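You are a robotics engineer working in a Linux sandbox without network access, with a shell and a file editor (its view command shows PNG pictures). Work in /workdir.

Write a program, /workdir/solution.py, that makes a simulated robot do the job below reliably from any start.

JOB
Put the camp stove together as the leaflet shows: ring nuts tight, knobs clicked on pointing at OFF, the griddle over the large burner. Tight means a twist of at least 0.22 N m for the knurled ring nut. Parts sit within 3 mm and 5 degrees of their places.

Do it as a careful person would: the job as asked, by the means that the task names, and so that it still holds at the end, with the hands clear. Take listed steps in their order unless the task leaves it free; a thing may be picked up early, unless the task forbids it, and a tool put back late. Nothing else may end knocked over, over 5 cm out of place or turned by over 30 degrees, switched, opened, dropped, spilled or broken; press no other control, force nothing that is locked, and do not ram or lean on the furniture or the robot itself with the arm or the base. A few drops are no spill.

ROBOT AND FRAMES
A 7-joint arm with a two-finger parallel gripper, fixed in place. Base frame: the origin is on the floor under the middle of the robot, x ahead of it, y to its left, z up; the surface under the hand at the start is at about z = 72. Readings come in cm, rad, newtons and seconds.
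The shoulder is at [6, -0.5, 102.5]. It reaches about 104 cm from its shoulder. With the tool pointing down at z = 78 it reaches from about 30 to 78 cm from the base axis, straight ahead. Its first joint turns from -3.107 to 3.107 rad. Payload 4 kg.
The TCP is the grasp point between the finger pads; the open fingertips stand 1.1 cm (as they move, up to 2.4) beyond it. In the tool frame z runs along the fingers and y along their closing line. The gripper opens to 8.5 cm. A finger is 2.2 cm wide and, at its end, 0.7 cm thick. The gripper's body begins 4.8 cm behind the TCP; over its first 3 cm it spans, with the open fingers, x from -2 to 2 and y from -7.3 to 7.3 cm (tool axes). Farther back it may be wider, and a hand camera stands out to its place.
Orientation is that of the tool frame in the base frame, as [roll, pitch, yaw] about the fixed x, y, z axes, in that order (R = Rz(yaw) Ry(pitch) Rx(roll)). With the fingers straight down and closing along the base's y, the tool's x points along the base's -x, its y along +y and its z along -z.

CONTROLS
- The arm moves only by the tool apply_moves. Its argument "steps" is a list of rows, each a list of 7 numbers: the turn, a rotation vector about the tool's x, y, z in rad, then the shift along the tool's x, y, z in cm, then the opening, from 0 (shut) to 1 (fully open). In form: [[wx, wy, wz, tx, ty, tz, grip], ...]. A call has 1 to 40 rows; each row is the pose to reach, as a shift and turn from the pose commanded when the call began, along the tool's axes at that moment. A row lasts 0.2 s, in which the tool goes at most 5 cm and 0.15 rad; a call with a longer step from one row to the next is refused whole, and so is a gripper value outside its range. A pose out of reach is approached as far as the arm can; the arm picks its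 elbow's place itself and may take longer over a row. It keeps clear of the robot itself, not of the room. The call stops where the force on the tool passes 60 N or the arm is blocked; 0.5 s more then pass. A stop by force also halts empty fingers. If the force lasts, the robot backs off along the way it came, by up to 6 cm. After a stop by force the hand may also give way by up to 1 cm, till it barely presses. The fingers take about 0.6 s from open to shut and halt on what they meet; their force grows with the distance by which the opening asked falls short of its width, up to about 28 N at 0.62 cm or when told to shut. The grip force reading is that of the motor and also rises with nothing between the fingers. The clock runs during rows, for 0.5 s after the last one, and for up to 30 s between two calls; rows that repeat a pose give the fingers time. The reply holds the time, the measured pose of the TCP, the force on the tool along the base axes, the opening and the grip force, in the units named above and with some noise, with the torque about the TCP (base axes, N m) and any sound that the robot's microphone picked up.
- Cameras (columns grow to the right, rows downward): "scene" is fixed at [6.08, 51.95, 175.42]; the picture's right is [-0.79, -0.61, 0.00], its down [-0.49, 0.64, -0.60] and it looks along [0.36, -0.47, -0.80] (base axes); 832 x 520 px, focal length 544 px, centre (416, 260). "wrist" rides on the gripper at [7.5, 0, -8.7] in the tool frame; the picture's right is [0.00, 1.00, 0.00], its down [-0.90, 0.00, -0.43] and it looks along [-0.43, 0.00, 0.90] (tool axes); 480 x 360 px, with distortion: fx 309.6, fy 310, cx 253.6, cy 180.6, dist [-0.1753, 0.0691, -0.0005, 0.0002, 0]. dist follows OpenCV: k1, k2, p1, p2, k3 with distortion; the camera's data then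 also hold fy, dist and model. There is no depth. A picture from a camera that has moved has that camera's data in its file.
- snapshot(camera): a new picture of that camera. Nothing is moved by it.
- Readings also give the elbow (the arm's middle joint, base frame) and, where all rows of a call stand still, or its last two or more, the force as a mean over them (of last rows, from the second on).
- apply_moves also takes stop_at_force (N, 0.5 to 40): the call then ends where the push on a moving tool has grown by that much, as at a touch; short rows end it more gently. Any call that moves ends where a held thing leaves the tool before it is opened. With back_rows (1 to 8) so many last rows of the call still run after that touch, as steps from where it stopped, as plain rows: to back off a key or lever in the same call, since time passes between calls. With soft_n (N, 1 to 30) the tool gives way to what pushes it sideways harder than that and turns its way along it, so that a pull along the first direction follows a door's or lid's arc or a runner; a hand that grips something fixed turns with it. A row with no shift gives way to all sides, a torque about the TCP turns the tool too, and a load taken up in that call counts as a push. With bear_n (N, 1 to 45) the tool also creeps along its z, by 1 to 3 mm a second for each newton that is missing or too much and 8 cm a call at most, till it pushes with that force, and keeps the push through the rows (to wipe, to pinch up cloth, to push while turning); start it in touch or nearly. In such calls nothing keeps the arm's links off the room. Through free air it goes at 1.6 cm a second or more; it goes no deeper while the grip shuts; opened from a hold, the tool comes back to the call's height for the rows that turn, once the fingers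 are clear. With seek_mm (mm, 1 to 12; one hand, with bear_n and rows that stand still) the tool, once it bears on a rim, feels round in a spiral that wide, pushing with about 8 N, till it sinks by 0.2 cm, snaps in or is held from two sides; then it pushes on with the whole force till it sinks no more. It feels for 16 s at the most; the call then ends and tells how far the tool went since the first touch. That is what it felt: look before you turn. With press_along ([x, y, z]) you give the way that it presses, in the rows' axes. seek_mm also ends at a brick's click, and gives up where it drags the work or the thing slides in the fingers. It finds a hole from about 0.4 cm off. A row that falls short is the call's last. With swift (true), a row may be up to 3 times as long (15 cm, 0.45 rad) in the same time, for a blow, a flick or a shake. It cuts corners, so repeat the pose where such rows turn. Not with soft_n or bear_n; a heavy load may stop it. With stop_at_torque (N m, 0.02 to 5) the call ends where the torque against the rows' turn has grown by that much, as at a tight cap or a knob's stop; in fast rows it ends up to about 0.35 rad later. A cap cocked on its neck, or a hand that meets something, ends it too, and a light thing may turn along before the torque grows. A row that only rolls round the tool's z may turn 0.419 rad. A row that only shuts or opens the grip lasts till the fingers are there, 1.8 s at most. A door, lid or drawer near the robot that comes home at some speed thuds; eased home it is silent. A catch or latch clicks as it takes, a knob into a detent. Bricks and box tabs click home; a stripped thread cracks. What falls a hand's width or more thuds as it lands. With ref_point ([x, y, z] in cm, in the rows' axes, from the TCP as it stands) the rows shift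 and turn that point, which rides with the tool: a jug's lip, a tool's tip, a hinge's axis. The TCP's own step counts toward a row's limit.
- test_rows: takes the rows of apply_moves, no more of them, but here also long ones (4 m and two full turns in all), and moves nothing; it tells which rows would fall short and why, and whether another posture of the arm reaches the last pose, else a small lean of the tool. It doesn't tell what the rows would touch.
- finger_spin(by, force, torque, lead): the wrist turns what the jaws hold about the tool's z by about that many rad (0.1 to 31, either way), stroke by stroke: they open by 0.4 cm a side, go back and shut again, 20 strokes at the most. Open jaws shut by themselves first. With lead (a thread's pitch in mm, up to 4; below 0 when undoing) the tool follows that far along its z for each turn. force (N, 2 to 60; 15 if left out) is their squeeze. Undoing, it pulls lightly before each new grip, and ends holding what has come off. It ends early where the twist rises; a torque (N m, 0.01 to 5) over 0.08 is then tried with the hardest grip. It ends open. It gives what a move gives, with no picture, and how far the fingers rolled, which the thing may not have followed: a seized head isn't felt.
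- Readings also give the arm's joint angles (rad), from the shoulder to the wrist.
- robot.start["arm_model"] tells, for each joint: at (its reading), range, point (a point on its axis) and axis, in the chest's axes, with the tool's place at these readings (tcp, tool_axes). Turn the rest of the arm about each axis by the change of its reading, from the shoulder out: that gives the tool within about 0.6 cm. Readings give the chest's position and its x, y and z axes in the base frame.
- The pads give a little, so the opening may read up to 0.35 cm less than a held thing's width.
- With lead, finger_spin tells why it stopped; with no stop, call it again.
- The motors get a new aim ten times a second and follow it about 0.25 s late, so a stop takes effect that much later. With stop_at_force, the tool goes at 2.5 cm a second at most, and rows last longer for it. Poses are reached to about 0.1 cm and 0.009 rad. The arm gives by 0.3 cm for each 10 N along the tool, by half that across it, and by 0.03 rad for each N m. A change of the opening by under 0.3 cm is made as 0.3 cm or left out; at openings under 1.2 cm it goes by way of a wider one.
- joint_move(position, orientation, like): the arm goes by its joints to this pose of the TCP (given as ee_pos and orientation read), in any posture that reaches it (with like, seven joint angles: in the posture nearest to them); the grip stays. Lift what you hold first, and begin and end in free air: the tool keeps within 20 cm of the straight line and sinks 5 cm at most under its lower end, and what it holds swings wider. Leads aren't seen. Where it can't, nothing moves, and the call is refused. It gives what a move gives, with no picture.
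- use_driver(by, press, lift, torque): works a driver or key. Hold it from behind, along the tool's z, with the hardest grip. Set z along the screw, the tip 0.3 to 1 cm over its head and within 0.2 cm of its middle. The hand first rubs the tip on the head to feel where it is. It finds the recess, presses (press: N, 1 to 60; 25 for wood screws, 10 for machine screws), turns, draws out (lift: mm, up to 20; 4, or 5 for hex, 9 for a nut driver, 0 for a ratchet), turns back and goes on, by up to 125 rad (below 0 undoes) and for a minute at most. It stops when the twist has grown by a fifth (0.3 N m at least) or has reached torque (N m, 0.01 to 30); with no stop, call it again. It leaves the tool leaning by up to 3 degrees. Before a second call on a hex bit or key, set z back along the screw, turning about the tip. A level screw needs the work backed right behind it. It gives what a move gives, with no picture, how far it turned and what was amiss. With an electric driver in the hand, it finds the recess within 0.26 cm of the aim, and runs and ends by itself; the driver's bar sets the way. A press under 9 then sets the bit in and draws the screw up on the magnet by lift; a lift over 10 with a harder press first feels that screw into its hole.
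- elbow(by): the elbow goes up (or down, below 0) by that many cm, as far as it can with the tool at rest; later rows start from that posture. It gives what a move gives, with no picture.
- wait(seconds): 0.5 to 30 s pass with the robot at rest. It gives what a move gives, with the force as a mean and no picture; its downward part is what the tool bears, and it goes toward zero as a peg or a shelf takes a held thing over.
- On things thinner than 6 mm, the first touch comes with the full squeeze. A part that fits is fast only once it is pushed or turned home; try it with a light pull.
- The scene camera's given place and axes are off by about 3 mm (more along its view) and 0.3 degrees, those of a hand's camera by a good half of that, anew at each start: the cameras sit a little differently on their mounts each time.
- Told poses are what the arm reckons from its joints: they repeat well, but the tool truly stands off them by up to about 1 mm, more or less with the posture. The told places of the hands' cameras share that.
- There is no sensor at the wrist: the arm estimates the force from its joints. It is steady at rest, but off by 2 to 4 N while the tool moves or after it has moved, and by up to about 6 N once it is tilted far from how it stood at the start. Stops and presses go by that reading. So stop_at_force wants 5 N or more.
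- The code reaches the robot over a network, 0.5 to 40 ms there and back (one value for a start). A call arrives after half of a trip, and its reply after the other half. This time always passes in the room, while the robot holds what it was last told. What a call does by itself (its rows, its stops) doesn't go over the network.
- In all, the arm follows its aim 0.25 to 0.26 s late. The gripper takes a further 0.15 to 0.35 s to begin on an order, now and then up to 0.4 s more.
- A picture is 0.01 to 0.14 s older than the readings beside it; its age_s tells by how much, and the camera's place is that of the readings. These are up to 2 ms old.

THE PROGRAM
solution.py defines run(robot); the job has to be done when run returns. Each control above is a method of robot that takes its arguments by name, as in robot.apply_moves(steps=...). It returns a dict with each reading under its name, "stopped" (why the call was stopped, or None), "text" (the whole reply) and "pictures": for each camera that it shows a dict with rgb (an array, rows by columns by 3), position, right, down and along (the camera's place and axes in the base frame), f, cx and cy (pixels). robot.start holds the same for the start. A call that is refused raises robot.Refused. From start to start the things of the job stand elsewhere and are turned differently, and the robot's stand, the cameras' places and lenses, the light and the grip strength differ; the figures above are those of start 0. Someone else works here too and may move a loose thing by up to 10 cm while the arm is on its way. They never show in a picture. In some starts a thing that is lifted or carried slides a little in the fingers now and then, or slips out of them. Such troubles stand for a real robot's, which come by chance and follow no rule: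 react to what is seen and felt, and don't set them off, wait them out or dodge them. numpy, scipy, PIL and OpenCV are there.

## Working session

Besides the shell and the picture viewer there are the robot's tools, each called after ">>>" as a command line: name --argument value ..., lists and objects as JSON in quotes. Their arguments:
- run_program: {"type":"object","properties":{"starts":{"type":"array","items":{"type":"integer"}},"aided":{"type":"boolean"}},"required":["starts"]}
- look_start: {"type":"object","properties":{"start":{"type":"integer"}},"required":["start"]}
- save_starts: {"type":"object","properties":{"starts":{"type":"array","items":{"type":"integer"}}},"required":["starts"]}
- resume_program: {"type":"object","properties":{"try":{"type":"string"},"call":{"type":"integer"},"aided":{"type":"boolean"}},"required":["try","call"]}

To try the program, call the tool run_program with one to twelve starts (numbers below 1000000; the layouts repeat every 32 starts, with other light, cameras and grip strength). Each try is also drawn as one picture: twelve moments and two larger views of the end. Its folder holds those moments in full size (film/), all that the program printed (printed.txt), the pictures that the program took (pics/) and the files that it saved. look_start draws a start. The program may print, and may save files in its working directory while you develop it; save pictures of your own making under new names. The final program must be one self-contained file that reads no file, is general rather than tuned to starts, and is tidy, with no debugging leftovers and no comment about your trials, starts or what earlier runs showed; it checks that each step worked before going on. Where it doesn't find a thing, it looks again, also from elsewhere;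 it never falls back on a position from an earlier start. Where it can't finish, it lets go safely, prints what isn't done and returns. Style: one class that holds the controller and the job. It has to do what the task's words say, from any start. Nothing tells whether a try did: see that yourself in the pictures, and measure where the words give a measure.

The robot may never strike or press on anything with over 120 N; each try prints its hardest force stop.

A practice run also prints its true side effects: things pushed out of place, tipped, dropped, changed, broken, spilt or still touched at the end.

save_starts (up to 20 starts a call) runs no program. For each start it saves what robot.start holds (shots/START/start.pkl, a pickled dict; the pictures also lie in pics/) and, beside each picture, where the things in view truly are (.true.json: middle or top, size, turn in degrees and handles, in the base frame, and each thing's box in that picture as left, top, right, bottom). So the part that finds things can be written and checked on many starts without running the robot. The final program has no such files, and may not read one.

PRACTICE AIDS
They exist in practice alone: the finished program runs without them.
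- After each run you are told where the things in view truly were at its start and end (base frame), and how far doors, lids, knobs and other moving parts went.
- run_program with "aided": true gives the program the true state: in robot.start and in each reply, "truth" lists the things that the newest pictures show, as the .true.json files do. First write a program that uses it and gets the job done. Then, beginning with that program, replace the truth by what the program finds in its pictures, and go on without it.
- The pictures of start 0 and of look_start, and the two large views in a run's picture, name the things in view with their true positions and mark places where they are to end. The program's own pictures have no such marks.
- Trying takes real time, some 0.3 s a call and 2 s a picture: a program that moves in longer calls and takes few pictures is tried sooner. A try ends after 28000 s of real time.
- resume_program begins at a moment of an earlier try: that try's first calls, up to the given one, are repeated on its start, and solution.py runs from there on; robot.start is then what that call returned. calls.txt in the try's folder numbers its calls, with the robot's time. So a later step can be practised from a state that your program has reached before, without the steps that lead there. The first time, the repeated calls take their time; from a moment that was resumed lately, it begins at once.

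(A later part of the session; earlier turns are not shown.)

```bash
cd /workdir; cat src/50_job.py
```

```text
# ------------------------------------------------------------------ the job

STOVE_MARKS = np.vstack([STOVE_POSTS, STOVE_WASHERS, STOVE_ARROWS])
STOVE_OUTLINE = np.vstack([STOVE_BODY, STOVE_MARKS])
MOUNT_SPREAD = (0.2, 0.2, 0.35, 0.006, 0.006, 0.006)
SEARCH_OFFSETS = [(0.0, 0.0), (0.0, 0.0), *((r * math.cos(a), r * math.sin(a))
                                            for r in (0.15, 0.3) for a in np.arange(6) * PI / 3 + 3.5 * r)]
ATTEMPTS = 6
NUT_TORQUE = 0.33


class StoveAssembler:
    """Drives the arm, keeps track of what stands where, and works through the leaflet."""

    def __init__(self, robot):
        self.robot = robot
        self.mount = np.eye(4)
        self.stove = self.table = self.rack = self.leaflet = None
        self.sightings, self.shields, self.fitted = [], [], []
        self.held = None
        self.read(robot.start)
        self.aim, self.opening = self.tool, FULL_OPENING

    # -------------------------------------------------------------- the arm

    def read(self, reply):
        self.tool = shift(*reply['ee_pos'])
        self.tool[:3, :3] = Rotation.from_euler('xyz', reply['orientation']).as_matrix()
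        self.width, self.joints = reply['width'], reply['joint angles']
        return reply

    def send(self, poses, **options):
        """Moves through the poses, one row each, and keeps track of the pose that is commanded."""
        for first in range(0, len(poses), 40):
            batch = np.array(poses[first:first + 40])
            moves = inverse(self.aim) @ batch
            rows = np.c_[Rotation.from_matrix(moves[:, :3, :3]).as_rotvec(), moves[:, :3, 3],
                         np.full(len(moves), min(self.opening / FULL_OPENING, 1.0))]
            reply = self.read(self.robot.apply_moves(steps=rows.tolist(), **options))
            miss = inverse(batch[-1]) @ self.tool
            miss = np.r_[miss[:3, 3], rotvec_of(miss)]
            on_track = not reply['stopped'] and np.all(np.abs(miss) < (0.25, 0.25, 0.25, 0.03, 0.03, 0.03))
            self.aim = batch[-1] @ nudge(0.15 * miss) if on_track else self.tool
            if reply['stopped']:
                if 'stop_at_force' not in options or 'as much as was asked' not in reply['stopped']:
                    raise RuntimeError(f"a move was stopped: {reply['stopped']}")
                break
        return reply

    def move(self, goal, stride=3.0):
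        """Goes straight to a pose."""
        for _ in range(3):
            self.send(paced(straight(self.aim, goal), stride))
            if alike(self.tool, goal, 0.25, 0.03):
                return
        raise RuntimeError('the arm fell short of a pose')

    def set_jaws(self, opening):
        self.opening = opening
        self.send([self.aim])

    def spheres(self):
        """The hand and what it holds."""
        hand = np.vstack([hand_spheres(self.width), hand_spheres(max(self.opening, 0.0))])
        return hand if self.held is None else np.vstack([hand, underside_spheres(self.held.kind, self.held.pose)])

    def travel(self, goal, floor=0.0):
        """Goes up, round the arm's axis at the lowest height that is clear, and down to a pose."""
        start, end = to_polar(self.aim), to_polar(goal)
        start[3] = self.joints[6] + wrap(start[3] - self.joints[6])
        spheres, solids = self.spheres(), self.solids()
        wanted = min(1.5, clearance(goal, spheres, solids) - 0.1)
        routes = []
        for z in np.arange(max(min(start[2], end[2]), floor), max(116.0, start[2], end[2], floor) + 1, 1.5):
            over_start, over_end = start.copy(), end.copy()
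            over_start[2], over_end[2] = max(z, start[2]), max(z, end[2])
            room = clearance(swing(over_start, over_end)(np.linspace(0, 1, 70)), spheres, solids).min()
            routes.append((room, [start, over_start, over_end, end]))
            if room >= wanted:
                break
        corners = max(routes, key=lambda route: route[0])[1]
        poses = [pose for a, b in zip(corners, corners[1:]) if np.abs(a - b).max() > 1e-3
                 for pose in paced(swing(a, b), 4.5)]
        if poses:
            self.send(poses)
        if not alike(self.tool, goal, 0.25, 0.03):
            self.move(goal)

    def press_down(self, goal, force, beyond=0.5):
        """Lowers the tool onto a pose till it presses with a force; returns how far above it that was."""
        height = self.aim[2, 3] - goal[2, 3]
        levels = np.r_[np.arange(height - 0.3, 1.0, -0.3), np.arange(min(height - 0.15, 0.9), -beyond, -0.15)]
        reply = self.send(lifted(goal, levels), stop_at_force=force)
        return self.tool[2, 3] - goal[2, 3], reply

    # -------------------------------------------------------------- looking

    def look(self):
        """A picture from the hand's camera, with the fingers masked out."""
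        view = make_view(self.robot.snapshot(camera='wrist')['pictures']['wrist'], self.mount)
        for hull in finger_hulls(self.width):
            blank_out(view, carry(self.tool, hull))
        return view

    def look_at(self, target, distance, slant, roll, floor=0.0):
        """A picture of a point, from farther off or at another slant where the hand has no room."""
        spheres, solids = self.spheres(), self.solids()
        yaw = azimuth_of(target) + roll
        choices = [camera_pose(target, distance + more, slant - less, yaw - share * roll)
                   for more, less, share in itertools.product((0, 5, 10, 20), (0, 0.2, 0.4, 0.7), (0, 0.5, 1))]
        choices = np.array(choices)
        usable = (reach_margin(choices) >= 0) & (clearance(choices, spheres, solids) > 2)
        if not usable.any():
            raise RuntimeError('there is no room to look from')
        self.travel(choices[usable.argmax()], floor)
        return self.look()

    def sweep(self, radius, distance, slant, azimuths):
        """Pictures of the table from high up, round the arm."""
        if abs(azimuths[0] - azimuth_of(self.tool[:3, 3])) > abs(azimuths[-1] - azimuth_of(self.tool[:3, 3])):
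            azimuths = azimuths[::-1]
        views = []
        for azimuth in azimuths:
            self.travel(camera_pose(around_arm(radius, azimuth, TABLE_Z), distance, slant, azimuth), 110.0)
            views.append(self.look())
        return views

    def near_sweep(self):
        return self.sweep(54.0, 60.0, -0.3, np.radians(np.arange(-84, 85, 28)))

    def far_sweep(self, offset=0.0):
        azimuths = [a for a in np.radians(np.arange(-120, 121, 24)) + offset
                    if inside(self.table, around_arm(70.0, a, TABLE_Z)) > -4]
        return self.sweep(70.0, 50.0, 0.0, azimuths)

    def unwind(self):
        """Rises, and takes up the arm's plain posture with the elbow on top."""
        self.move(within_reach(shift(z=114.0 - self.tool[2, 3]) @ self.tool))
        azimuth = float(np.clip(azimuth_of(self.tool[:3, 3]), -1.4, 1.4))
        goal = shift(*around_arm(42.0, azimuth, 116.0)) @ tool_pose(azimuth, 0.4)
        try:
            self.read(self.robot.joint_move(
                position=goal[:3, 3].tolist(), like=[azimuth, 0.0, 0.0, 1.4, 0.0, 1.3, 0.0],
                orientation=Rotation.from_matrix(goal[:3, :3]).as_euler('xyz').tolist()))
            self.aim = self.tool
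        except self.robot.Refused:
            self.travel(goal)

    def survey(self):
        """Finds the table, the stove, the rack, the leaflet and the loose parts."""
        self.unwind()
        views = self.near_sweep()
        mosaic = make_mosaic(views)
        guess = find_patch(mosaic, mosaic.green, (15, 10)) @ shift(z=DECK_Z - TABLE_Z)
        self.stove = lock_on(facing_views(views, guess), STOVE_OUTLINE, both_ways(guess), (2, 2), 0.12).pose
        self.table, _ = find_table(mosaic, self.stove)
        views += self.far_sweep()
        self.find_furniture(views)
        self.calibrate()
        for view in views:
            view.pose = view.told @ self.mount
            self.note_parts(view)

    def find_furniture(self, views):
        mosaic = make_mosaic(views)
        self.table, green = find_table(mosaic, self.stove)
        depth = inside(self.table, mosaic.grid)
        free = box_distance(mosaic.grid, self.stove, (15, 10)) > 1.5
        guess = find_patch(mosaic, np.clip(green - mosaic.green, -0.05, 0.4) * (free & (depth > 1)), (14, 4))
        self.rack = lock_on(facing_views(views, guess), FULL_RACK, both_ways(guess), (3, 8), 0.2).pose
        self.shields = [SimpleNamespace(kind=kind, pose=self.rack @ slot) for kind, slot in RACK_SLOTS]
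        free &= (depth > -12) & (np.linalg.norm((mosaic.grid - SHOULDER)[..., :2], axis=2) > 30)
        guess = find_patch(mosaic, np.clip(mosaic.green - green, 0, 0.15) * free, (21, 7))
        guess = max(both_ways(guess), key=lambda pose: pose[:2, 1] @ (pose[:2, 3] - SHOULDER[:2])) @ shift(y=-6)
        scene = make_view(self.robot.snapshot(camera='scene')['pictures']['scene'], np.eye(4))
        self.leaflet = lock_on([*facing_views(views, guess, 4), scene], LEAFLET, [guess], (6, 7), 0.25).pose

    def calibrate(self):
        """Measures the stove's pose and the camera's true mount together, in views from all round."""
        middle, (large, small) = self.stove[:3, 3], (carry(self.stove, np.array([*at, 2.9])) for at in POSTS)
        views = [self.look_at(*aim, floor=92.0) for aim in (
            (middle, 32, 0.0, 0.0), (middle, 26, 0.3, -1.9), (large, 18, 0.45, -1.0), (middle, 23, 0.0, 0.5),
            (small, 18, 0.45, 1.2), (middle, 26, 0.3, 1.9))]
        self.stove = lock_on(views[:2], STOVE_OUTLINE, both_ways(self.stove), (1, 1), 0.04).pose
        for outline, reach in ((STOVE_OUTLINE, 6.0), (STOVE_MARKS, 4.0), (STOVE_MARKS, 2.0)):
            found = fit(views, outline, self.stove, (1, 1, 0.1, 0, 0, 0.1), reach, MOUNT_SPREAD)
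            self.stove, self.mount = found.pose, self.mount @ found.mount
            for view in views:
                view.pose = view.told @ self.mount
        if found.match < 0.4:
            raise RuntimeError('the stove was not found')

    # -------------------------------------------------------------- what stands where

    def note_parts(self, view):
        """Adds the loose parts that a view shows to the sightings, and returns them."""
        view = SimpleNamespace(**{**vars(view), 'clear': view.clear.copy(), 'fields': {}})
        blank_out(view, carry(self.stove, corners(-15, 15, -10, 10, -5, 0)))
        blank_out(view, carry(self.leaflet @ LEAFLET_BOARD, corners(-21, 21, 0, 30, 0, 0)))
        for shield in self.shields:
            blank_out(view, carry(shield.pose, corners(-shield.kind.radius, shield.kind.radius, 0, 0, 0, 10)))
        found = [part for part in spot_parts(view, ROUND_KINDS) if inside(self.table, part.pose[:3, 3]) > -2
                 and box_distance(part.pose[:3, 3], self.stove, (15, 10)) > 1
                 and box_distance(part.pose[:3, 3], self.rack, (14, 3.5)) > 1]
        for part in found:
            part.weight = part.match ** 2 * part.seen * 50 / np.linalg.norm((part.pose - view.pose)[:3, 3])
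        self.sightings += found
        return found

    def forget(self, part):
        self.sightings = [other for other in self.sightings if not overlap(part, other)]

    def loose_parts(self):
        """One part for each place that has sightings: of the kind that they favour, the surest first."""
        parts, left = [], sorted(self.sightings, key=lambda part: -part.weight)
        while left:
            here = [part for part in left if overlap(part, left[0])]
            left = [part for part in left if not overlap(part, left[0])]
            votes = [sum(other.weight for other in here if other.kind is part.kind) for part in here]
            parts.append((max(votes), here[int(np.argmax(votes))]))
        return [part for _, part in sorted(parts, key=lambda entry: -entry[0])]

    def solids(self, without=(), body=True):
        """Everything that the hand has to keep clear of, but for some parts and maybe the stove's body."""
        if self.leaflet is None:
            return []
        solids = [box(self.rack, 14.1, 3.6, 0.0, 2.6), *deck_solids(self.stove),
                  box(self.leaflet @ LEAFLET_BOARD @ shift(y=15.2), 21.3, 15.7, -1.0, 0.3),
                  *(cylinder(self.stove @ shift(*at), 1.0, 2.9) for at in POSTS)]
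        if body:
            solids += [box(self.stove, 15.0, 10.0, -5.0, 0.0), box(self.stove @ shift(9.0, 10.6), 4.0, 0.6, -4.0, -1.0)]
        for part in self.loose_parts() + self.shields + self.fitted:
            if not any(part is other for other in without):
                solids += solids_of(part.kind, part.pose)
        return solids

    # -------------------------------------------------------------- planning

    def placings(self, step, seat, held, opening):
        """The tool poses that put a held part at its seat, with their costs."""
        below = [part for part in self.fitted if apart(part.pose, seat) < 1 and step.kind is not SUPPORT]
        poses = np.array([seat @ turn(z=yaw) @ inverse(held) for yaw in step.yaws])
        solids = [solid for solid in self.solids(below, body=False) if apart(solid.pose, seat) > 0.5]
        return poses, pose_costs(poses, opening, near(solids, seat))

    def plan(self, part, step):
        """The grasp that suits both where the part stands and where it goes."""
        grasps = grasps_for(part.kind)
        poses = part.pose @ np.array([grasp.pose for grasp in grasps])
        costs = pose_costs(poses, grasps[0].opening, near(self.solids([part]), part.pose))
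        costs += [grasp.cost for grasp in grasps] + 0.1 * np.abs(roll_of(poses) - roll_of(self.tool))
        best, least = None, np.inf
        for index in np.argsort(costs):
            if costs[index] + 0.05 >= least:
                break
            grasp = grasps[index]
            cost = costs[index] + self.placings(step, self.stove @ step.seat, grasp.held, grasp.opening)[1].min()
            if cost < least:
                best, least = grasp, cost
        if best is None:
            raise RuntimeError(f'there is no way to take the {part.kind.name}')
        return best

    # -------------------------------------------------------------- taking

    def find(self, kind):
        """A loose part of a kind; looks the table over again where none is known."""
        if kind.family == 'shield':
            return self.measure_shield(next(part for part in self.shields if part.kind is kind))
        for search in (self.far_sweep, self.near_sweep, lambda: self.far_sweep(0.2), None):
            parts = [part for part in self.loose_parts() if part.kind is kind]
            if parts:
                return parts[0]
            for view in search() if search else ():
                self.note_parts(view)
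        raise RuntimeError(f'no {kind.name} was found')

    def measure_shield(self, shield):
        """Measures a shield in the rack from two sides, where its ends show."""
        middle = carry(shield.pose, 6 * UP)
        facing = min((wrap(yaw_of(shield.pose) + side - azimuth_of(middle)) for side in (-PI / 2, PI / 2)), key=abs)
        shield.views = [self.look_at(middle, 20 + shield.kind.radius, -0.55, facing + side) for side in (-0.3, 0.3)]
        outline = shield.kind.outline
        pose = ranked(shield.views, outline, poses_around(shield.pose, (0, 1.6, 0.1), (1, 0.6, 0.1)))[0]
        found = fit(shield.views, outline, pose, (1, 0.3, 0.05, 0.02, 0, 0.01))
        if found.match < 0.3:
            raise RuntimeError(f'the {shield.kind.name} is not in the rack')
        shield.pose = found.pose
        return shield

    def confirm(self, part, view, sightings=()):
        """Takes a part's pose from a close view, or forgets the part if it is not there."""
        if part.kind.family == 'shield':
            part.pose = fit([*part.views, view], part.kind.outline, part.pose, (0.1, 0.2, 0.02, 0.02, 0, 0.01)).pose
            return
        found = refine_part([view], part.kind, part.pose)
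        rivals = [other for other in sightings if overlap(other, part) and other.kind is not part.kind
                  and other.match > found.match + 0.1]
        self.forget(part)
        if found.match < 0.45 or found.seen < 0.3 or rivals:
            self.sightings += [other for other in sightings if overlap(other, part)]
            raise RuntimeError(f'the {part.kind.name} is not where it was')
        if part.kind.symmetry:
            period = 2 * PI / part.kind.symmetry
            found.pose = found.pose @ turn(z=period * round((yaw_of(part.pose) - yaw_of(found.pose)) / period))
        part.pose, part.weight = found.pose, 10.0
        self.sightings.append(part)

    def pick(self, part, step):
        """Takes a part up, looking at it again as the hand comes near."""
        grasp = self.plan(part, step)
        for _ in range(3):
            self.opening = grasp.opening
            self.travel(backed(part.pose @ grasp.pose, [9.0])[0])
            view = self.look()
            self.confirm(part, view, self.note_parts(view))
            grasp = self.plan(part, step)
            if alike(backed(part.pose @ grasp.pose, [9.0])[0], self.tool, 2.0, 0.3):
                break
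        self.move(backed(part.pose @ grasp.pose, [2.4])[0])
        self.confirm(part, self.look())
        goal = part.pose @ grasp.pose
        self.move(backed(goal, [2.1])[0])
        self.send(backed(goal, (1.7, 1.3, 0.9, 0.6, 0.35, 0.15, 0.0, 0.0)), stop_at_force=8.0)
        if not alike(self.tool, goal, 0.25, 0.04):
            raise RuntimeError(f'the fingers met something on their way to the {part.kind.name}')
        self.set_jaws(0.0)
        if not 0.5 * grasp.width < self.width < grasp.width + 0.35:
            raise RuntimeError(f'the fingers did not close on the {part.kind.name}')
        self.held = SimpleNamespace(kind=part.kind, pose=grasp.held, grasp=grasp, width=self.width)
        if part.kind.family == 'shield':
            self.shields = [other for other in self.shields if other is not part]
            self.send(lifted(self.aim, np.arange(1, 9) * 0.4))
            return
        self.forget(part)
        found = fit([self.look()], part.kind.outline, part.pose, (0.3, 0.3, 0.02, 0.01, 0.01, 0.1), 5.0)
        self.held.pose = inverse(self.tool) @ found.pose
        self.move(lifted(self.aim, [2.0])[0], 1.0)

    def check_hold(self, view):
        """Makes sure that the part is still held, and measures it anew if it has slid."""
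        held = self.held
        if self.width < 0.5 * held.width:
            raise RuntimeError(f'the {held.kind.name} has slipped out')
        if held.kind.family == 'shield':
            return
        pads = self.tool @ shift(z=fingertip(self.width) - 0.6)
        outline = placed(inverse(pads) @ self.tool @ held.pose, held.kind.outline)
        still = fit([view], outline, pads, (0.02, 0.01, 0.02, 0.01, 0.004, 0.004), 2.0)
        guess = ranked([view], outline, poses_around(pads, (0, 0.9, 0.1), (2, 0.9, 0.15), (4, 0.2, 0.05)))[0]
        slid = fit([view], outline, guess, (0.2, 0.02, 0.2, 0.01, 0.05, 0.01))
        if slid.match > still.match + 0.15:
            held.pose = inverse(self.tool) @ slid.pose @ inverse(pads) @ self.tool @ held.pose

    # -------------------------------------------------------------- fitting

    def follow_stove(self, step, view):
        """The seat of a step as a view shows it."""
        seat = self.stove @ step.seat
        kind = self.held.kind
        view = SimpleNamespace(**{**vars(view), 'clear': view.clear.copy(), 'fields': {}})
        if kind is not SUPPORT and kind.family != 'shield':
            blank_out(view, carry(self.tool @ self.held.pose, np.vstack([circle(kind.radius, z)[:, :3] for z in (0, kind.height)])))
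        whole = fit([view], np.vstack([STOVE_BODY, STOVE_ARROWS]), self.stove, (0.1, 0.1, 0.02, 0, 0, 0.005))
        if step.guide is not None:
            found = fit([view], step.guide, seat, (0.1, 0.1, 0, 0, 0, 0), 4.0)
            if found.match > 0.5 and found.seen > 0.5:
                return found.pose
        return seat

    def put_on(self, step):
        """Carries the held part over its place and lowers it home."""
        kind, grasp = step.kind, self.held.grasp
        seat = self.stove @ step.seat
        poses, costs = self.placings(step, seat, self.held.pose, grasp.opening)
        spin = turn(z=step.yaws[np.argmin(costs + 0.05 * np.abs(roll_of(poses) - roll_of(self.tool)))])
        goal = seat @ spin @ inverse(self.held.pose)
        aside = goal[:3, 0] * (1, 1, 0) * (0.0 if step.guide is None or kind is SUPPORT else -0.9 * kind.radius)
        self.travel(lifted(shift(*aside) @ goal, [8.0])[0])
        view = self.look()
        self.check_hold(view)
        seat = self.follow_stove(step, view)
        rest = 0.9 if kind is NUT else 0.0
        for offset in SEARCH_OFFSETS:
            self.move(lifted(shift(*offset) @ seat @ spin @ inverse(self.held.pose), [step.hover])[0])
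            before = self.held.pose
            self.check_hold(self.look())
            goal = shift(*offset) @ seat @ spin @ inverse(self.held.pose)
            if self.held.pose is not before:
                self.move(lifted(goal, [step.hover])[0])
            gap, _ = self.press_down(goal, step.force)
            if gap < rest + 0.3:
                break
            self.move(lifted(self.aim, [0.5])[0], 1.0)
        else:
            raise RuntimeError(f'the {kind.name} does not go home')
        if kind is KNOB:
            self.press_down(goal, 28.0, 1.4)
        self.held = None
        self.set_jaws(grasp.opening)
        if kind is NUT:
            self.tighten(seat)
        self.move(backed(self.aim, [6.0])[0], 2.0)
        self.check_seat(step, seat @ spin)

    def tighten(self, seat):
        """Runs the nut down its post till it is tight."""
        opening = self.opening
        roll = float(np.clip(roll_of(self.tool), -2, 2))
        goal = seat @ shift(z=0.9 + 0.33 + fingertip(3.4))
        goal[:3, :3] = tool_pose(azimuth_of(goal[:3, 3]) + roll)[:3, :3]
        self.move(goal, 1.0)
        for _ in range(5):
            reply = self.read(self.robot.finger_spin(by=16.0, force=20.0, torque=NUT_TORQUE, lead=1.5))
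            self.aim, self.opening = self.tool, opening
            if reply['stopped']:
                break
        if 'torque asked' not in (reply['stopped'] or ''):
            raise RuntimeError('the ring nut does not come tight')

    def check_seat(self, step, seat):
        """Looks whether the part that was let go sits in its place."""
        kind = step.kind
        found = fit([self.look()], kind.outline, seat, (0.15, 0.15, 0.1, 0.02, 0.02, 0.1), 5.0)
        self.fitted.append(SimpleNamespace(kind=kind, pose=seat))

    def recover(self):
        """Gets the hand free and empty after a mishap."""
        if self.held is not None:
            raise SystemError('holding')
        if self.opening == 0.0:
            self.set_jaws(self.width + 1.2)
        self.move(backed(self.aim, [6.0])[0], 2.0)

    def fit_part(self, step):
        for attempt in range(ATTEMPTS):
            try:
                self.pick(self.find(step.kind), step)
                self.put_on(step)
                return
            except RuntimeError:
                self.recover()
                if attempt == ATTEMPTS - 1:
                    raise

    def run(self):
        steps = leaflet_steps()
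        try:
            self.survey()
            while steps:
                self.fit_part(steps[0])
                steps.pop(0)
        except (RuntimeError, self.robot.Refused) as trouble:
            print(f'Stopped, because {trouble}. Not fitted:', ', '.join(step.kind.name for step in steps))
        self.move(lifted(self.aim, [max(0.0, 108.0 - self.aim[2, 3])])[0])


def run(robot):
    StoveAssembler(robot).run()
```

```bash
cd /workdir; cat src/25_hand.py src/30_vision.py src/35_fixtures.py
```

```text
# ------------------------------------------------------------------ the hand

FULL_OPENING = 8.5
CAMERA_IN_HAND = np.array([7.5, 0.0, -8.7])
CAMERA_SLANT = math.atan2(0.43, 0.90)


def fingertip(width):
    """How far the fingertips stand beyond the TCP at an opening."""
    return math.sqrt(5.5 ** 2 - ((width - 1.3) / 2) ** 2) - 3.09


def finger_hulls(width):
    """Convex pieces of both fingers, in the tool frame."""
    tip, gap = fingertip(width), width / 2
    pad = np.vstack([corners(-1.1, 1.1, gap, gap + 0.75, tip - 0.1, tip),
                     corners(-1.1, 1.1, gap, gap + 1.45, tip - 4.0, tip - 3.8)])
    knuckle = np.vstack([corners(-1.4, 1.4, gap + 0.3, gap + 1.7, tip - 4.0, tip - 3.8),
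                         corners(-2.0, 2.0, gap + 0.1, gap + 3.0, tip - 6.2, tip - 5.0)])
    link = np.vstack([corners(-2.0, 2.0, gap + 0.1, gap + 3.0, tip - 6.2, tip - 5.0),
                      corners(-2.0, 2.0, 0.6, 6.3 + 0.12 * width, -7.8, -6.5)])
    return [hull * (1, side, 1) for side in (-1, 1) for hull in (pad, knuckle, link)]


# ------------------------------------------------------------------ vision

def make_view(picture, mount):
    """A picture with its camera; mount corrects the told place of the camera."""
    told = shift(*picture['position'])
    u, _, vt = np.linalg.svd(np.array([picture['right'], picture['down'], picture['along']], float).T)
    told[:3, :3] = u @ vt
    rgb = cv2.GaussianBlur(np.asarray(picture['rgb'], np.float32), (0, 0), 0.7)
    clear = np.zeros(rgb.shape[:2], np.float32)
    clear[3:-3, 3:-3] = 1
    return SimpleNamespace(
        rgb=rgb, tone=np.sqrt(rgb / rgb.mean()), clear=clear, fields={}, told=told, pose=told @ mount,
        focal=np.array([picture['f'], picture.get('fy', picture['f'])]),
        centre=np.array([picture['cx'], picture['cy']]) - 0.5, lens=picture.get('dist', (0.0,) * 5))


def project(view, points):
    local = (points - view.pose[:3, 3]) @ view.pose[:3, :3]
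    depth = np.maximum(local[..., 2], 0.3 * np.hypot(local[..., 0], local[..., 1]) + 1e-6)
    x, y = local[..., 0] / depth, local[..., 1] / depth
    k1, k2, p1, p2, k3 = view.lens
    r2 = x * x + y * y
    gain = 1 + r2 * (k1 + r2 * (k2 + r2 * k3))
    return np.stack([x * gain + 2 * p1 * x * y + p2 * (r2 + 2 * x * x),
                     y * gain + 2 * p2 * x * y + p1 * (r2 + 2 * y * y)], -1) * view.focal + view.centre


def sample(image, pixels, method=cv2.INTER_LINEAR):
    """Image values at the given pixels; zero outside the picture."""
    grid = np.ascontiguousarray(pixels if pixels.ndim == 3 else pixels[None], np.float32)
    return cv2.remap(image, grid, None, method).reshape(pixels.shape[:-1] + image.shape[2:])


def blank_out(view, points, grow=5):
    """Marks the part of a view that a convex body hides."""
    hull = cv2.convexHull(project(view, points).round().astype(np.int32))
    cv2.fillConvexPoly(view.clear, hull, 0)
    cv2.polylines(view.clear, [hull], True, 0, grow)


def level_grid(middle, half, cell, z):
    steps = np.arange(-half, half, cell)
    x, y = np.meshgrid(middle[0] + steps, middle[1] + steps)
    return np.stack([x, y, np.full_like(x, z)], -1)


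def edge_field(tone, faint=0.012):
    """Edge directions as doubled angles, of nearly unit length wherever an edge is distinct."""
    dx, dy = (cv2.Sobel(tone, cv2.CV_32F, *order, scale=0.125) for order in ((1, 0), (0, 1)))
    xx, yy, xy = (dx * dx).mean(2), (dy * dy).mean(2), (dx * dy).mean(2)
    return np.dstack([xx - yy, 2 * xy]) / (xx + yy + faint ** 2)[..., None]


def image_edges(view, points, directions):
    """The pixels of edge points and the normals of the edges in the picture."""
    pixels = project(view, points)
    along = project(view, points + 0.02 * directions) - pixels
    along /= np.linalg.norm(along, axis=-1, keepdims=True) + 1e-9
    return pixels, np.stack([along[..., 1], -along[..., 0]], -1)


def ranked(views, outline, poses, blur=1.0):
    """The poses, sorted by how well the outline agrees with the edges in the views."""
    poses = np.asarray(poses)
    axes = poses[:, :3, :3].transpose(0, 2, 1)
    points, directions, facing = (outline[:, k:k + 3] @ axes for k in (0, 3, 6))
    points += poses[:, None, :3, 3]
    score = np.zeros(len(poses))
    for view in views:
        if blur not in view.fields:
            view.fields[blur] = cv2.GaussianBlur(edge_field(view.tone) * view.clear[..., None], (0, 0), blur)
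        pixels, normal = image_edges(view, points, directions)
        field = sample(view.fields[blur], pixels)
        nx, ny = normal[..., 0], normal[..., 1]
        seen = ((view.pose[:3, 3] - points) * facing).sum(-1) > 0
        score += ((field[..., 0] * (nx * nx - ny * ny) + field[..., 1] * 2 * nx * ny) * seen).sum(1)
    return poses[np.argsort(-score)]


def poses_around(pose, *spans):
    """A grid of poses; each span is (axis from 0 to 5, half width, step) in the pose's own axes."""
    steps = [np.linspace(-half, half, 2 * round(half / step) + 1) for _, half, step in spans]
    grid = np.zeros((math.prod(map(len, steps)), 6))
    grid[:, [span[0] for span in spans]] = np.stack(np.meshgrid(*steps), -1).reshape(len(grid), -1)
    moves = np.tile(np.eye(4), (len(grid), 1, 1))
    moves[:, :3, :3] = Rotation.from_rotvec(grid[:, 3:]).as_matrix()
    moves[:, :3, 3] = grid[:, :3]
    return pose @ moves


def match_edges(view, outline, reach):
    """For the visible points of a placed outline: how far off the picture's edge is, in pixels."""
    points = outline[:, :3]
    pixels, normal = image_edges(view, points, outline[:, 3:6])
    facing = ((view.pose[:3, 3] - points) * outline[:, 6:]).sum(1) > 0
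    seen = facing & (sample(view.clear, pixels) > 0.99)
    if not seen.any():
        return None
    points, pixels, normal = points[seen], pixels[seen], normal[seen]
    offsets = np.arange(-reach - 0.75, reach + 0.76, 0.25)
    across = pixels[:, None] + offsets[:, None] * normal[:, None]
    along = (normal[:, ::-1] * (1, -1))[:, None]
    strips = [sample(view.tone, across + k * along, cv2.INTER_CUBIC) for k in (-1, 0, 1)]
    profile = sum(strips) / 3
    slope = np.sqrt(((profile[:, 4:] - profile[:, :-4]) ** 2).mean(2))
    askew = ((strips[2] - strips[0])[:, 3:-3] ** 2).mean(2)
    left, middle, right, offsets = slope[:, :-2], slope[:, 1:-1], slope[:, 2:], offsets[3:-3]
    peaks = np.where((middle >= left) & (middle > right), middle * np.exp(-(offsets / reach) ** 2), 0)
    pick = np.arange(len(points)), peaks.argmax(1)
    left, middle, right = left[pick], middle[pick], right[pick]
    gap = offsets[pick[1]] + 0.125 * np.clip((left - right) / np.minimum(left - 2 * middle + right, -1e-9), -1, 1)
    pull = np.stack([((project(view, points + 0.01 * axis) - pixels) * normal).sum(1) / 0.01
                     for axis in np.eye(3)], 1)
    return SimpleNamespace(points=points, gap=gap, pull=pull, facing=facing.sum(),
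                           trust=(peaks[pick] > 0) * middle ** 2 / (middle ** 2 + askew[pick] + 0.012 ** 2))


def leverage(match, frame):
    """How the matched points move across their edges when they are nudged along a frame's axes."""
    axes = frame[:3, :3]
    return np.c_[match.pull @ axes, np.cross(match.points - frame[:3, 3], match.pull) @ axes]


def fit(views, outline, pose, spread, reach=3.0, mount_spread=(0,) * 6):
    """Fits an outline to the edges in the views.

    spread gives the doubt about the pose along and about its own axes; mount_spread frees the
    camera's mount in the same way. Returns the pose, the share of the visible outline that lies
    on edges (match), the share of the outline that is visible (seen) and the mount's correction.
    """
    spread = np.array([*spread, *mount_spread], float)
    total, mount = np.zeros(12), np.eye(4)
    views = [SimpleNamespace(**vars(view)) for view in views]
    for width in (reach, reach, (reach + 1.5) / 2, 1.5, 1.5, 1.5, 1.5):
        edges = placed(pose, outline)
        found = [(view, match) for view in views for match in [match_edges(view, edges, width)] if match]
        if not found:
            return SimpleNamespace(pose=pose, match=0.0, seen=0.0, mount=mount)
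        rows = np.vstack([np.c_[leverage(match, pose), -leverage(match, view.pose)] for view, match in found])
        rows *= spread
        gap, trust = (np.concatenate([getattr(match, key) for _, match in found]) for key in ('gap', 'trust'))
        step = np.zeros(12)
        for _ in range(3):
            weight = trust / (1 + ((gap - rows @ step) / (0.35 * width)) ** 2)
            step = np.linalg.solve((rows.T * weight) @ rows + np.eye(12), (rows.T * weight) @ gap - total)
        total += step
        pose, remount = pose @ nudge(step[:6] * spread[:6]), nudge(step[6:] * spread[6:])
        mount = mount @ remount
        for view in views:
            view.pose = view.pose @ remount
    return SimpleNamespace(pose=pose, match=float(np.mean(trust / (1 + (gap / 0.9) ** 4))), mount=mount,
                           seen=len(gap) / sum(match.facing for _, match in found))


def colours_at(view, points):
    pixels = project(view, points)
    return sample(view.rgb, pixels)[sample(view.clear, pixels) > 0.99] + 1


def looks_like(view, kind, pose):
    """Whether a part at the pose has its kind's colour, and plain table round it."""
    face = colours_at(view, carry(pose, kind.face))
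    rim = placed(pose, circle(kind.radius + 1.5, 0.0, 'far'))
    behind = ((view.pose[:3, 3] - rim[:, :3]) * rim[:, 6:]).sum(1) > 0
    around = colours_at(view, rim[:, :3] + behind[:, None] * UP * kind.patch[1])
    if min(len(face), len(around)) < 6:
        return False
    pale = around[around.sum(1) >= np.median(around.sum(1))]
    table = np.median(pale, axis=0)
    if np.mean(np.abs(np.log(pale / table)).max(1) < 0.12) < 0.6 or not table[0] > 1.02 * table[2]:
        return False
    red, green, blue = np.median(face, axis=0) / table
    if green < 0.65 * red:
        return kind.colour == 'red'
    if blue < 0.75 * red:
        return kind.colour == 'brass'
    return blue > red and {'dark': green < 0.8, 'silver': green > 0.66}.get(kind.colour, False)


def colour_peaks(view, kind, middle, half, cell):
    """Places on the table where a patch of the kind's size and colour stands out."""
    inner, height = kind.patch
    grid = level_grid(middle, half, cell, TABLE_Z + height)
    pixels = project(view, grid)
    clear = (sample(view.clear, pixels) > 0.99).astype(np.float32)
    channel = np.log(sample(view.rgb, pixels) + 8) @ np.float32(CONTRASTS[kind.colour]) * clear
    size = math.ceil((kind.radius + 1.5) / cell)
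    radius = np.hypot(*np.mgrid[-size:size + 1, -size:size + 1]) * cell
    face = (radius >= inner) & (radius <= kind.radius)
    around = ~face & (np.abs(radius - kind.radius) > 0.4) & (radius < kind.radius + 1.5)
    cover, means = 1.0, []
    for zone in (face, around):
        zone = np.float32(zone / zone.sum())
        share = cv2.filter2D(clear, -1, zone)
        means.append(cv2.filter2D(channel, -1, zone) / (share + 1e-6))
        cover = np.minimum(cover, share)
    score = (means[0] - means[1]) * (cover > 0.45)
    peaks = (score == ndimage.maximum_filter(score, size)) & (score > 0.05)
    return grid[peaks][np.argsort(-score[peaks])[:14], :2]


def refine_part(views, kind, pose, slack=0.9):
    """Fits a part that stands upright near the pose, and finds its yaw if it has one."""
    pose = ranked(views, kind.rounds, poses_around(pose, (0, slack, 0.15), (1, slack, 0.15)))[0]
    found = fit(views, kind.rounds, pose, (1, 1, 0, 0, 0, 0), 2.0)
    if kind.symmetry and found.match > 0.4:
        pose = ranked(views, kind.marks, poses_around(found.pose, (5, PI / kind.symmetry, 0.03)))[0]
        found.pose = fit(views, kind.outline, pose, (1, 1, 0, 0, 0, 0.3), 2.0).pose
    return found


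def spot_parts(view, kinds):
    """The round parts that may be standing on the table in a view; a place may get several kinds."""
    eye, gaze = view.pose[:3, 3], view.pose[:3, 2]
    distance = (eye[2] - TABLE_Z) / max(-gaze[2], 0.5)
    parts = []
    for kind in kinds:
        for x, y in colour_peaks(view, kind, eye + gaze * distance, min(distance, 60.0), 0.3):
            if looks_like(view, kind, shift(x, y, TABLE_Z)):
                found = refine_part([view], kind, shift(x, y, TABLE_Z))
                if found.match > 0.45 and found.seen > 0.7 and looks_like(view, kind, found.pose):
                    parts.append(SimpleNamespace(kind=kind, pose=found.pose, match=found.match, seen=found.seen))
    return parts


def make_mosaic(views, z=TABLE_Z + 3, cell=0.5):
    """The logarithm of the colours round the robot as seen from above, the steepest view counting most."""
    grid = level_grid((36.0, 0.0), 100.0, cell, z)
    total, weights = 0.0, 0.0
    for view in views:
        pixels, rays = project(view, grid), view.pose[:3, 3] - grid
        weight = (sample(view.clear, pixels) > 0.99) * (rays[..., 2] / np.linalg.norm(rays, axis=2)) ** 8
        total, weights = total + np.log(sample(view.rgb, pixels) + 8) * weight[..., None], weights + weight
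    colour = np.float32(total / (weights[..., None] + 1e-12))
    green, known = colour @ np.float32([-2, 1, 1]), weights > 0
    return SimpleNamespace(grid=grid, cell=cell, colour=colour, known=known, green=green - np.median(green[known]))


def box_distance(points, pose, half):
    """Signed distance of points from a box about a pose; with two half sizes, as seen from above."""
    beyond = np.abs(carry(inverse(pose), points)[..., :len(half)]) - half
    return np.linalg.norm(np.maximum(beyond, 0), axis=-1) + np.minimum(beyond.max(-1), 0)


def find_patch(mosaic, channel, half):
    """The pose on the table, good to half a turn, of the rectangle that stands out most in a channel."""
    offsets = level_grid((0, 0), math.ceil(np.hypot(*half) + 4), mosaic.cell, 0.0)
    best = -np.inf, None
    for yaw in np.arange(0, PI, PI / 24):
        distance = box_distance(offsets, turn(z=yaw), half)
        patch, around = distance < 0, (distance > 0.5) & (distance < 4)
        kernel = np.float32(patch / patch.sum() - 0.6 * around / around.sum())
        score = cv2.filter2D(np.float32(channel * mosaic.known), -1, kernel, borderType=cv2.BORDER_CONSTANT)
        if score.max() > best[0]:
            best = score.max(), standing(*mosaic.grid.reshape(-1, 3)[score.argmax(), :2], TABLE_Z, yaw)
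    return best[1]


def find_table(mosaic, stove):
    """The table's convex outline, from the colour that surrounds the stove, and that colour's greenness."""
    distance = box_distance(mosaic.grid, stove, (15, 10))
    around = mosaic.known & (distance > 3) & (distance < 14)
    light = mosaic.colour.mean(2)
    around &= light > np.median(light[around])
    offset = mosaic.colour - np.median(mosaic.colour[around], axis=0)
    alike = mosaic.known & (np.ptp(offset, axis=2) < 0.08) & (np.abs(offset[..., 1]) < 0.35)
    labels, _ = ndimage.label(ndimage.binary_opening(alike, iterations=3))
    touching = np.bincount(labels[around], minlength=labels.max() + 1) > 40
    touching[0] = False
    hull = cv2.convexHull(np.float32(mosaic.grid[touching[labels], :2]))
    return hull, float(np.median(mosaic.green[around]))


def inside(hull, points):
    """How far points lie inside a convex outline."""
    corner = hull[:, 0].astype(float)
    side = np.roll(corner, -1, axis=0) - corner
    inward = side[:, ::-1] * (-1, 1) / np.linalg.norm(side, axis=1, keepdims=True)
    return (points[..., :2] @ inward.T - (corner * inward).sum(1)).min(-1)


def lock_on(views, outline, guesses, slack, slack_yaw):
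    """Fits a big standing thing that lies within the slack of one of the guessed poses."""
    coarse = (0, slack[0], 0.7), (1, slack[1], 0.5), (5, slack_yaw, 0.035)
    fine = (0, 0.6, 0.3), (1, 0.4, 0.2), (5, 0.03, 0.015)
    results = []
    for guess in guesses:
        tried = []
        for pose in ranked(views, outline[::max(1, len(outline) // 110)], poses_around(guess, *coarse), 2.0)[:300]:
            if len(tried) < 4 and all(apart(pose, other) > 1.2 for other in tried):
                tried.append(pose)
                pose = ranked(views, outline, poses_around(pose, *fine))[0]
                results.append(fit(views, outline, pose, (1, 1, 0, 0, 0, 0.1)))
    return max(results, key=lambda found: found.match * math.sqrt(found.seen))


def both_ways(pose):
    return [pose, pose @ turn(z=PI)]


def facing_views(views, pose, count=3):
    """The views that have the pose nearest to their middle."""
    def off_centre(view):
        ray = pose[:3, 3] - view.pose[:3, 3]
        return -(ray @ view.pose[:3, 2]) / np.linalg.norm(ray)
    return sorted(views, key=off_centre)[:count]
```

```bash
cd /workdir; cat src/40_space.py src/45_steps.py
```

```text
# ------------------------------------------------------------------ reach and paths

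SHOULDER = np.array([6.0, 0.0, 102.5])
UPPER_ARM, FOREARM, WRIST_TO_TCP = 42.08, 31.43, 30.95
LONGEST_SPAN, MOST_BEND, MOST_ROLL = 72.3, 1.95, 2.45


def tool_pose(yaw, pitch=0.0, lean=0.0):
    """Fingers down, the camera's side toward yaw; pitch swings the tips to that side, lean across it."""
    return turn(z=yaw) @ turn(y=-pitch) @ turn(x=PI + lean)


def camera_pose(target, distance, slant, yaw):
    """The tool pose whose camera looks at a point; with a slant above 0 it stands toward yaw from it."""
    pose = tool_pose(yaw, CAMERA_SLANT - slant)
    gaze = np.array([-math.sin(CAMERA_SLANT), 0.0, math.cos(CAMERA_SLANT)])
    return shift(*target) @ pose @ shift(*(-CAMERA_IN_HAND - distance * gaze))


def azimuth_of(points):
    return np.arctan2(points[..., 1] - SHOULDER[1], points[..., 0] - SHOULDER[0])


def around_arm(radius, azimuth, z):
    return np.array([SHOULDER[0] + radius * math.cos(azimuth), SHOULDER[1] + radius * math.sin(azimuth), z])


def wrist_of(poses):
    """The wrist's place relative to the shoulder."""
    return poses[..., :3, 3] - WRIST_TO_TCP * poses[..., :3, 2] - SHOULDER


def roll_of(poses):
    """The tool's yaw relative to the direction in which the arm reaches out."""
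    yaw = np.arctan2(poses[..., 1, 0] + poses[..., 0, 1], poses[..., 0, 0] - poses[..., 1, 1])
    return wrap(yaw - azimuth_of(poses[..., :3, 3]))


def reach_margin(poses):
    """Roughly how many cm the tool poses lie inside the arm's reach."""
    wrist = wrist_of(poses)
    span, outward = np.linalg.norm(wrist, axis=-1), np.hypot(wrist[..., 0], wrist[..., 1])
    fold = np.clip((FOREARM ** 2 + span ** 2 - UPPER_ARM ** 2) / (2 * FOREARM * span), -1, 1)
    rise = np.arctan2(wrist[..., 2], outward) - np.arccos(fold)
    axis = poses[..., :3, 2]
    along = np.cos(rise) * (wrist[..., :2] * axis[..., :2]).sum(-1) / outward + np.sin(rise) * axis[..., 2]
    return np.min([LONGEST_SPAN - span, span - 25.0, outward - 14.0,
                   20 * (MOST_BEND - np.arccos(np.clip(along, -1, 1))),
                   10 * (MOST_ROLL - np.abs(roll_of(poses)))], axis=0)


def within_reach(poses):
    """The poses, drawn in toward the arm where they lie too far out."""
    poses, wrist = np.array(poses), wrist_of(poses)
    outward = np.hypot(wrist[..., 0], wrist[..., 1])
    excess = np.maximum(outward - np.sqrt(np.maximum(LONGEST_SPAN ** 2 - wrist[..., 2] ** 2, 0)), 0)
    poses[..., :2, 3] -= wrist[..., :2] * (excess / outward)[..., None]
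    return poses


def to_polar(pose):
    """Radius, azimuth, height and roll of a tool pose, and its lean about two axes."""
    place, roll = pose[:3, 3], roll_of(pose)
    lean = rotvec_of(turn(z=-roll - azimuth_of(place)) @ pose @ turn(x=PI))
    return np.array([np.hypot(*(place - SHOULDER)[:2]), azimuth_of(place), place[2], roll, *lean[:2]])


def swing(start, end):
    """The path between two polar poses, as a function of shares from 0 to 1."""
    def path(shares):
        return within_reach(np.array([
            standing(*around_arm(radius, azimuth, z), azimuth + roll) @ turn(lean_x, lean_y) @ turn(x=PI)
            for radius, azimuth, z, roll, lean_x, lean_y in start + np.outer(shares, end - start)]))
    return path


def straight(start, end):
    """The straight path between two poses, as a function of shares from 0 to 1."""
    move = inverse(start) @ end
    step = np.r_[move[:3, 3], rotvec_of(move)]
    return lambda shares: np.array([start @ nudge(share * step) for share in shares])


def paced(path, stride):
    """Poses along a path, one for each row of a move, with a gentle start and stop."""
    shares = np.linspace(0, 1, 41)
    poses = path(shares)
    moves = inverse(poses[:-1]) @ poses[1:]
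    rows = np.maximum(np.linalg.norm(moves[:, :3, 3], axis=1) / stride,
                      Rotation.from_matrix(moves[:, :3, :3]).magnitude() / 0.135)
    rows = np.r_[0, np.cumsum(rows + 1e-9)]
    speeds = np.zeros(0)
    while speeds.sum() < rows[-1]:
        count = np.arange(len(speeds) + 1) + 1
        speeds = np.minimum(np.minimum(count, count[::-1]) / 3, 1)
    return path(np.interp(np.cumsum(speeds) / speeds.sum() * rows[-1], rows, shares))


# ------------------------------------------------------------------ clearance
# Obstacles are boxes and upright cylinders; the hand and what it holds are sets of spheres.

def box(pose, half_x, half_y, bottom, top):
    return SimpleNamespace(pose=pose @ shift(z=(bottom + top) / 2), half=(half_x, half_y, (top - bottom) / 2))


def cylinder(pose, radius, top):
    return SimpleNamespace(pose=pose @ shift(z=top / 2), half=(radius, top / 2))


def solids_of(kind, pose):
    if kind.family == 'shield':
        return [box(pose, kind.radius, 0.2, 0.0, kind.height)]
    if kind is SUPPORT:
        prongs = [box(pose @ turn(z=k * PI / 2) @ shift(4.15), 1.05, 0.25, 0.0, kind.height) for k in range(4)]
        return [cylinder(pose, kind.radius, 1.55), *prongs]
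    if kind is GRIDDLE:
        ears = [box(pose @ shift(x), 0.3, 1.6, 0.0, kind.height) for x in (-5.2, 5.2)]
        return [cylinder(pose, kind.radius, 1.1), *ears]
    return [cylinder(pose, kind.radius, kind.height)]


def deck_solids(stove):
    """The shield channels and the spindles."""
    return [box(stove @ shift(y=8.7), 13.1, 0.7, 0.0, 1.8),
            *(box(stove @ shift(x, 1.9), 0.7, 6.1, 0.0, 1.8) for x in (-14.0, 14.0)),
            *(cylinder(stove @ shift(*at), 0.7, 1.4) for at in SPINDLES)]


def near(solids, pose):
    """The solids that a hand working at the pose could touch."""
    return [solid for solid in solids if apart(solid.pose, pose) < 30 + max(solid.half)]


def overlap(part, other):
    return apart(part.pose, other.pose) < 0.7 * (part.kind.radius + other.kind.radius)


def hand_spheres(width):
    """Rows of x, y, z and radius in the tool frame."""
    tip, gap = fingertip(width), width / 2
    half = []
    for depth in (0.4, 1.1, 1.9, 2.7, 3.5):
        radius = 0.38 + 0.09 * depth
        half += [(side * (1.1 - radius), gap + radius, tip - depth, radius) for side in (-1, 0, 1)]
    fold = 0.8 - 0.094 * width
    for x in (-0.6, 0.6):
        half += [(x, gap + 1.2, tip - 4.6, 1.0), (x, gap + 1.7, tip - 5.9, 1.4), (x, 1.6, -6.4, 1.5)]
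    half += [(0, 2.7 + 3.15 * math.cos(fold), -9.2 + 3.15 * math.sin(fold), 1.6), (0, 3.6, -6.4, 1.9),
             (0, 2.4, -8.6, 2.4), (0, 1.1, -11.0, 3.5), (5.7, 2.3, -16.3, 3.8),
             (-4.9, 0.8, -12.1, 1.6), (-4.9, 0.8, -13.9, 1.6)]
    middle = [(8.3, 0, -10.0, 2.8), (0, 0, -14.0, 4.2), *((0, 0, z, 4.9) for z in (-18, -21.5, -25, -28.5, -32))]
    return np.vstack([half, np.array(half) * (1, -1, 1, 1), middle])


def underside_spheres(kind, pose):
    """Spheres over the underside of a part at a pose."""
    if kind.family == 'shield':
        points = np.outer(np.linspace(0.2 - kind.radius, kind.radius - 0.2, 17), (1, 0, 0))
    else:
        points = np.vstack([circle(kind.radius - 0.2, 0.0)[::3, :3], circle(kind.radius / 2, 0.0)[::4, :3], 0 * UP])
    return np.c_[carry(pose, points + 0.2 * UP), np.full(len(points), 0.2)]


def clearance(poses, spheres, solids):
    """For each tool pose, the least distance of the spheres from the solids, up to 5 cm."""
    points = spheres[:, :3] @ np.swapaxes(poses[..., :3, :3], -1, -2) + poses[..., None, :3, 3]
    least = np.full(poses.shape[:-2], 5.0)
    for solid in solids:
        local = np.abs(carry(inverse(solid.pose), points))
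        if len(solid.half) == 2:
            local = np.stack([np.hypot(local[..., 0], local[..., 1]), local[..., 2]], -1)
        beyond = local - solid.half
        distance = np.linalg.norm(np.maximum(beyond, 0), axis=-1) + np.minimum(beyond.max(-1), 0)
        least = np.minimum(least, (distance - spheres[:, 3]).min(-1))
    return least


def backed(poses, distances):
    """Each tool pose drawn back along its own axis by each of the distances."""
    return within_reach(poses[..., None, :, :] @ np.array([shift(z=-d) for d in distances]))


def lifted(poses, heights):
    """Each tool pose raised by each of the heights."""
    return within_reach(np.array([shift(z=h) for h in heights]) @ poses[..., None, :, :])


def pose_costs(poses, opening, solids):
    """How awkward it is to reach, and to leave, each tool pose; infinite where it can't be done."""
    margin = reach_margin(poses)
    costs = np.full(len(poses), np.inf)
    usable = margin >= 0
    if usable.any():
        hand = hand_spheres(opening)
        ways = np.concatenate([backed(poses[usable], (0, 1.5, 3.5, 6, 9)), lifted(poses[usable], (3, 7, 11))], 1)
        room = clearance(ways, hand, solids).min(1)
        costs[usable] = np.where(room > 0.25, 2 * np.maximum(1.6 - room, 0) ** 2, np.inf)
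    return costs + 0.05 * np.maximum(3 - margin, 0) ** 2 + 0.05 * roll_of(poses) ** 2


# ------------------------------------------------------------------ grasps and steps

ALL_YAWS = np.arange(24) * PI / 12
LOWEST_TIP = 0.17


def grasp_of(pinch, depth, width, opening, yaw, pitch=0.0, lean=0.0):
    """A grasp whose pads meet at a point of the part, their tips reaching about depth beyond it."""
    drop = 1.1 * abs(math.sin(pitch))
    depth = min(depth, (pinch[2] - LOWEST_TIP - drop) / math.cos(pitch))
    pose = shift(*pinch) @ tool_pose(yaw, pitch, lean) @ shift(z=depth - fingertip(width))
    return SimpleNamespace(pose=pose, held=inverse(pose), width=width, opening=opening, cost=2.5 * abs(pitch))


def rim_grasps():
    """Pinches of a drip bowl's sloping wall."""
    grasps = []
    for yaw, side, pitch in itertools.product(np.arange(48) * PI / 24, (-1, 1), np.radians((0, -6, 6, 10, 14, 18))):
        pinch = np.array([1.1 * math.sin(pitch), side * 4.04, 1.02 + abs(math.sin(pitch))])
        grasp = grasp_of(carry(turn(z=yaw), pinch), 0.5, 0.35, 1.3, yaw, pitch, -side * math.radians(21.5))
        grasp.cost += 8 * abs(pitch)
        grasps.append(grasp)
    return grasps


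def shield_grasps():
    """Pinches of a shield's top edge; one that is taken with a lean comes to lie flat between the pads."""
    grasps = []
    for yaw, lean in itertools.product((0, PI), np.radians(np.arange(-14, 15, 1))):
        grasp = grasp_of((0.0, 0.0, 9.1), 0.9, 0.22, 2.0, yaw, 0.0, lean)
        grasp.held = grasp_of((0.0, 0.0, 9.1), 0.9, 0.22, 2.0, yaw).held
        grasp.cost = 15 * abs(lean)
        grasps.append(grasp)
    return grasps


def prong_grasps():
    """Pinches of a pan support's prong; pads that close on it askew turn the support into line."""
    grasps = []
    for yaw, skew, pitch in itertools.product(ALL_YAWS[::6], np.radians((0, -10, 10, -20, 20)),
                                              np.radians(np.arange(-8, 57, 4))):
        pinch = carry(turn(z=yaw), np.array([-4.35, 0.0, 5.7]))
        grasp = grasp_of(pinch, 0.9, 0.45, 2.4, yaw + skew, pitch)
        grasp.held = grasp_of(pinch, 0.9, 0.45, 2.4, yaw, pitch).held
        grasp.cost += 5 * abs(skew)
        grasps.append(grasp)
    return grasps


def grasps_for(kind):
    """All the ways to hold a part, as tool poses in its frame."""
    if kind is BOWL:
        return rim_grasps()
    if kind.family == 'shield':
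        return shield_grasps()
    if kind is SUPPORT:
        return prong_grasps()
    pitches = np.radians((0, -16, -8, 8, 15, 21, 26, 31, 36, 42))
    if kind is GRIDDLE:
        return [grasp_of((x, 0.0, 2.4), 1.15, 0.4, 2.0, yaw, pitch)
                for x in (-5.18, 5.18) for yaw in (-PI / 2, PI / 2) for pitch in pitches]
    height, depth = {'nut': (0.7, 0.37), 'cup': (1.9, 0.5), 'ring': (1.05, 0.4), 'top': (0.85, 0.3),
                     'knob': (1.3, 0.6)}[kind.family]
    width = 2.92 if kind is KNOB else 2 * kind.radius
    return [grasp_of((0.0, 0.0, height), depth, width, 2 * kind.radius + 1.4, yaw, pitch)
            for yaw in ALL_YAWS for pitch in pitches]


def step_of(kind, at, height, hover, guide=None, yaws=ALL_YAWS, force=6.0):
    """One part's place on the stove.

    It is lowered from hover cm above that place till it presses with the force; guide is the
    outline, about the deck under it, of what it goes onto.
    """
    return SimpleNamespace(kind=kind, seat=shift(*at, height), hover=hover, yaws=yaws, force=force,
                           guide=None if guide is None else placed(shift(z=-height), guide))


def leaflet_steps():
    post, washer = circle(0.6, 2.9), circle(0.7, 0.3)
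    burners = list(zip(POSTS, CUPS, RINGS, TOPS))
    return [
        *(step_of(BOWL, at, 0.0, 3.6, post) for at in POSTS),
        *(step_of(NUT, at, 0.3, 3.3, post) for at in POSTS),
        *(step_of(cup, at, 1.55, 2.2, post) for at, cup, _, _ in burners),
        *(step_of(ring, at, 3.45, 1.6, placed(shift(z=1.55), cup.rounds)) for at, cup, ring, _ in burners),
        *(step_of(top, at, 4.38, 1.6, placed(shift(z=3.45), ring.rounds)) for at, _, ring, top in burners),
        *(step_of(SUPPORT, at, 0.0, 3.0, BOWL.rounds, ALL_YAWS[3::6]) for at in POSTS),
        *(step_of(KNOB, at, 0.3, 2.0, washer, [PI / 2]) for at in SPINDLES),
        step_of(GRIDDLE, POSTS[0], 5.9, 1.8, None, [-PI / 2, PI / 2]),
        *(step_of(SHORT_SHIELD, (x, 1.9), 0.0, 2.7, None, [-PI / 2, PI / 2], 12.0) for x in (-14.0, 14.0)),
        step_of(LONG_SHIELD, (0.0, 8.7), 0.0, 2.7, None, [0.0, PI], 12.0)]
```

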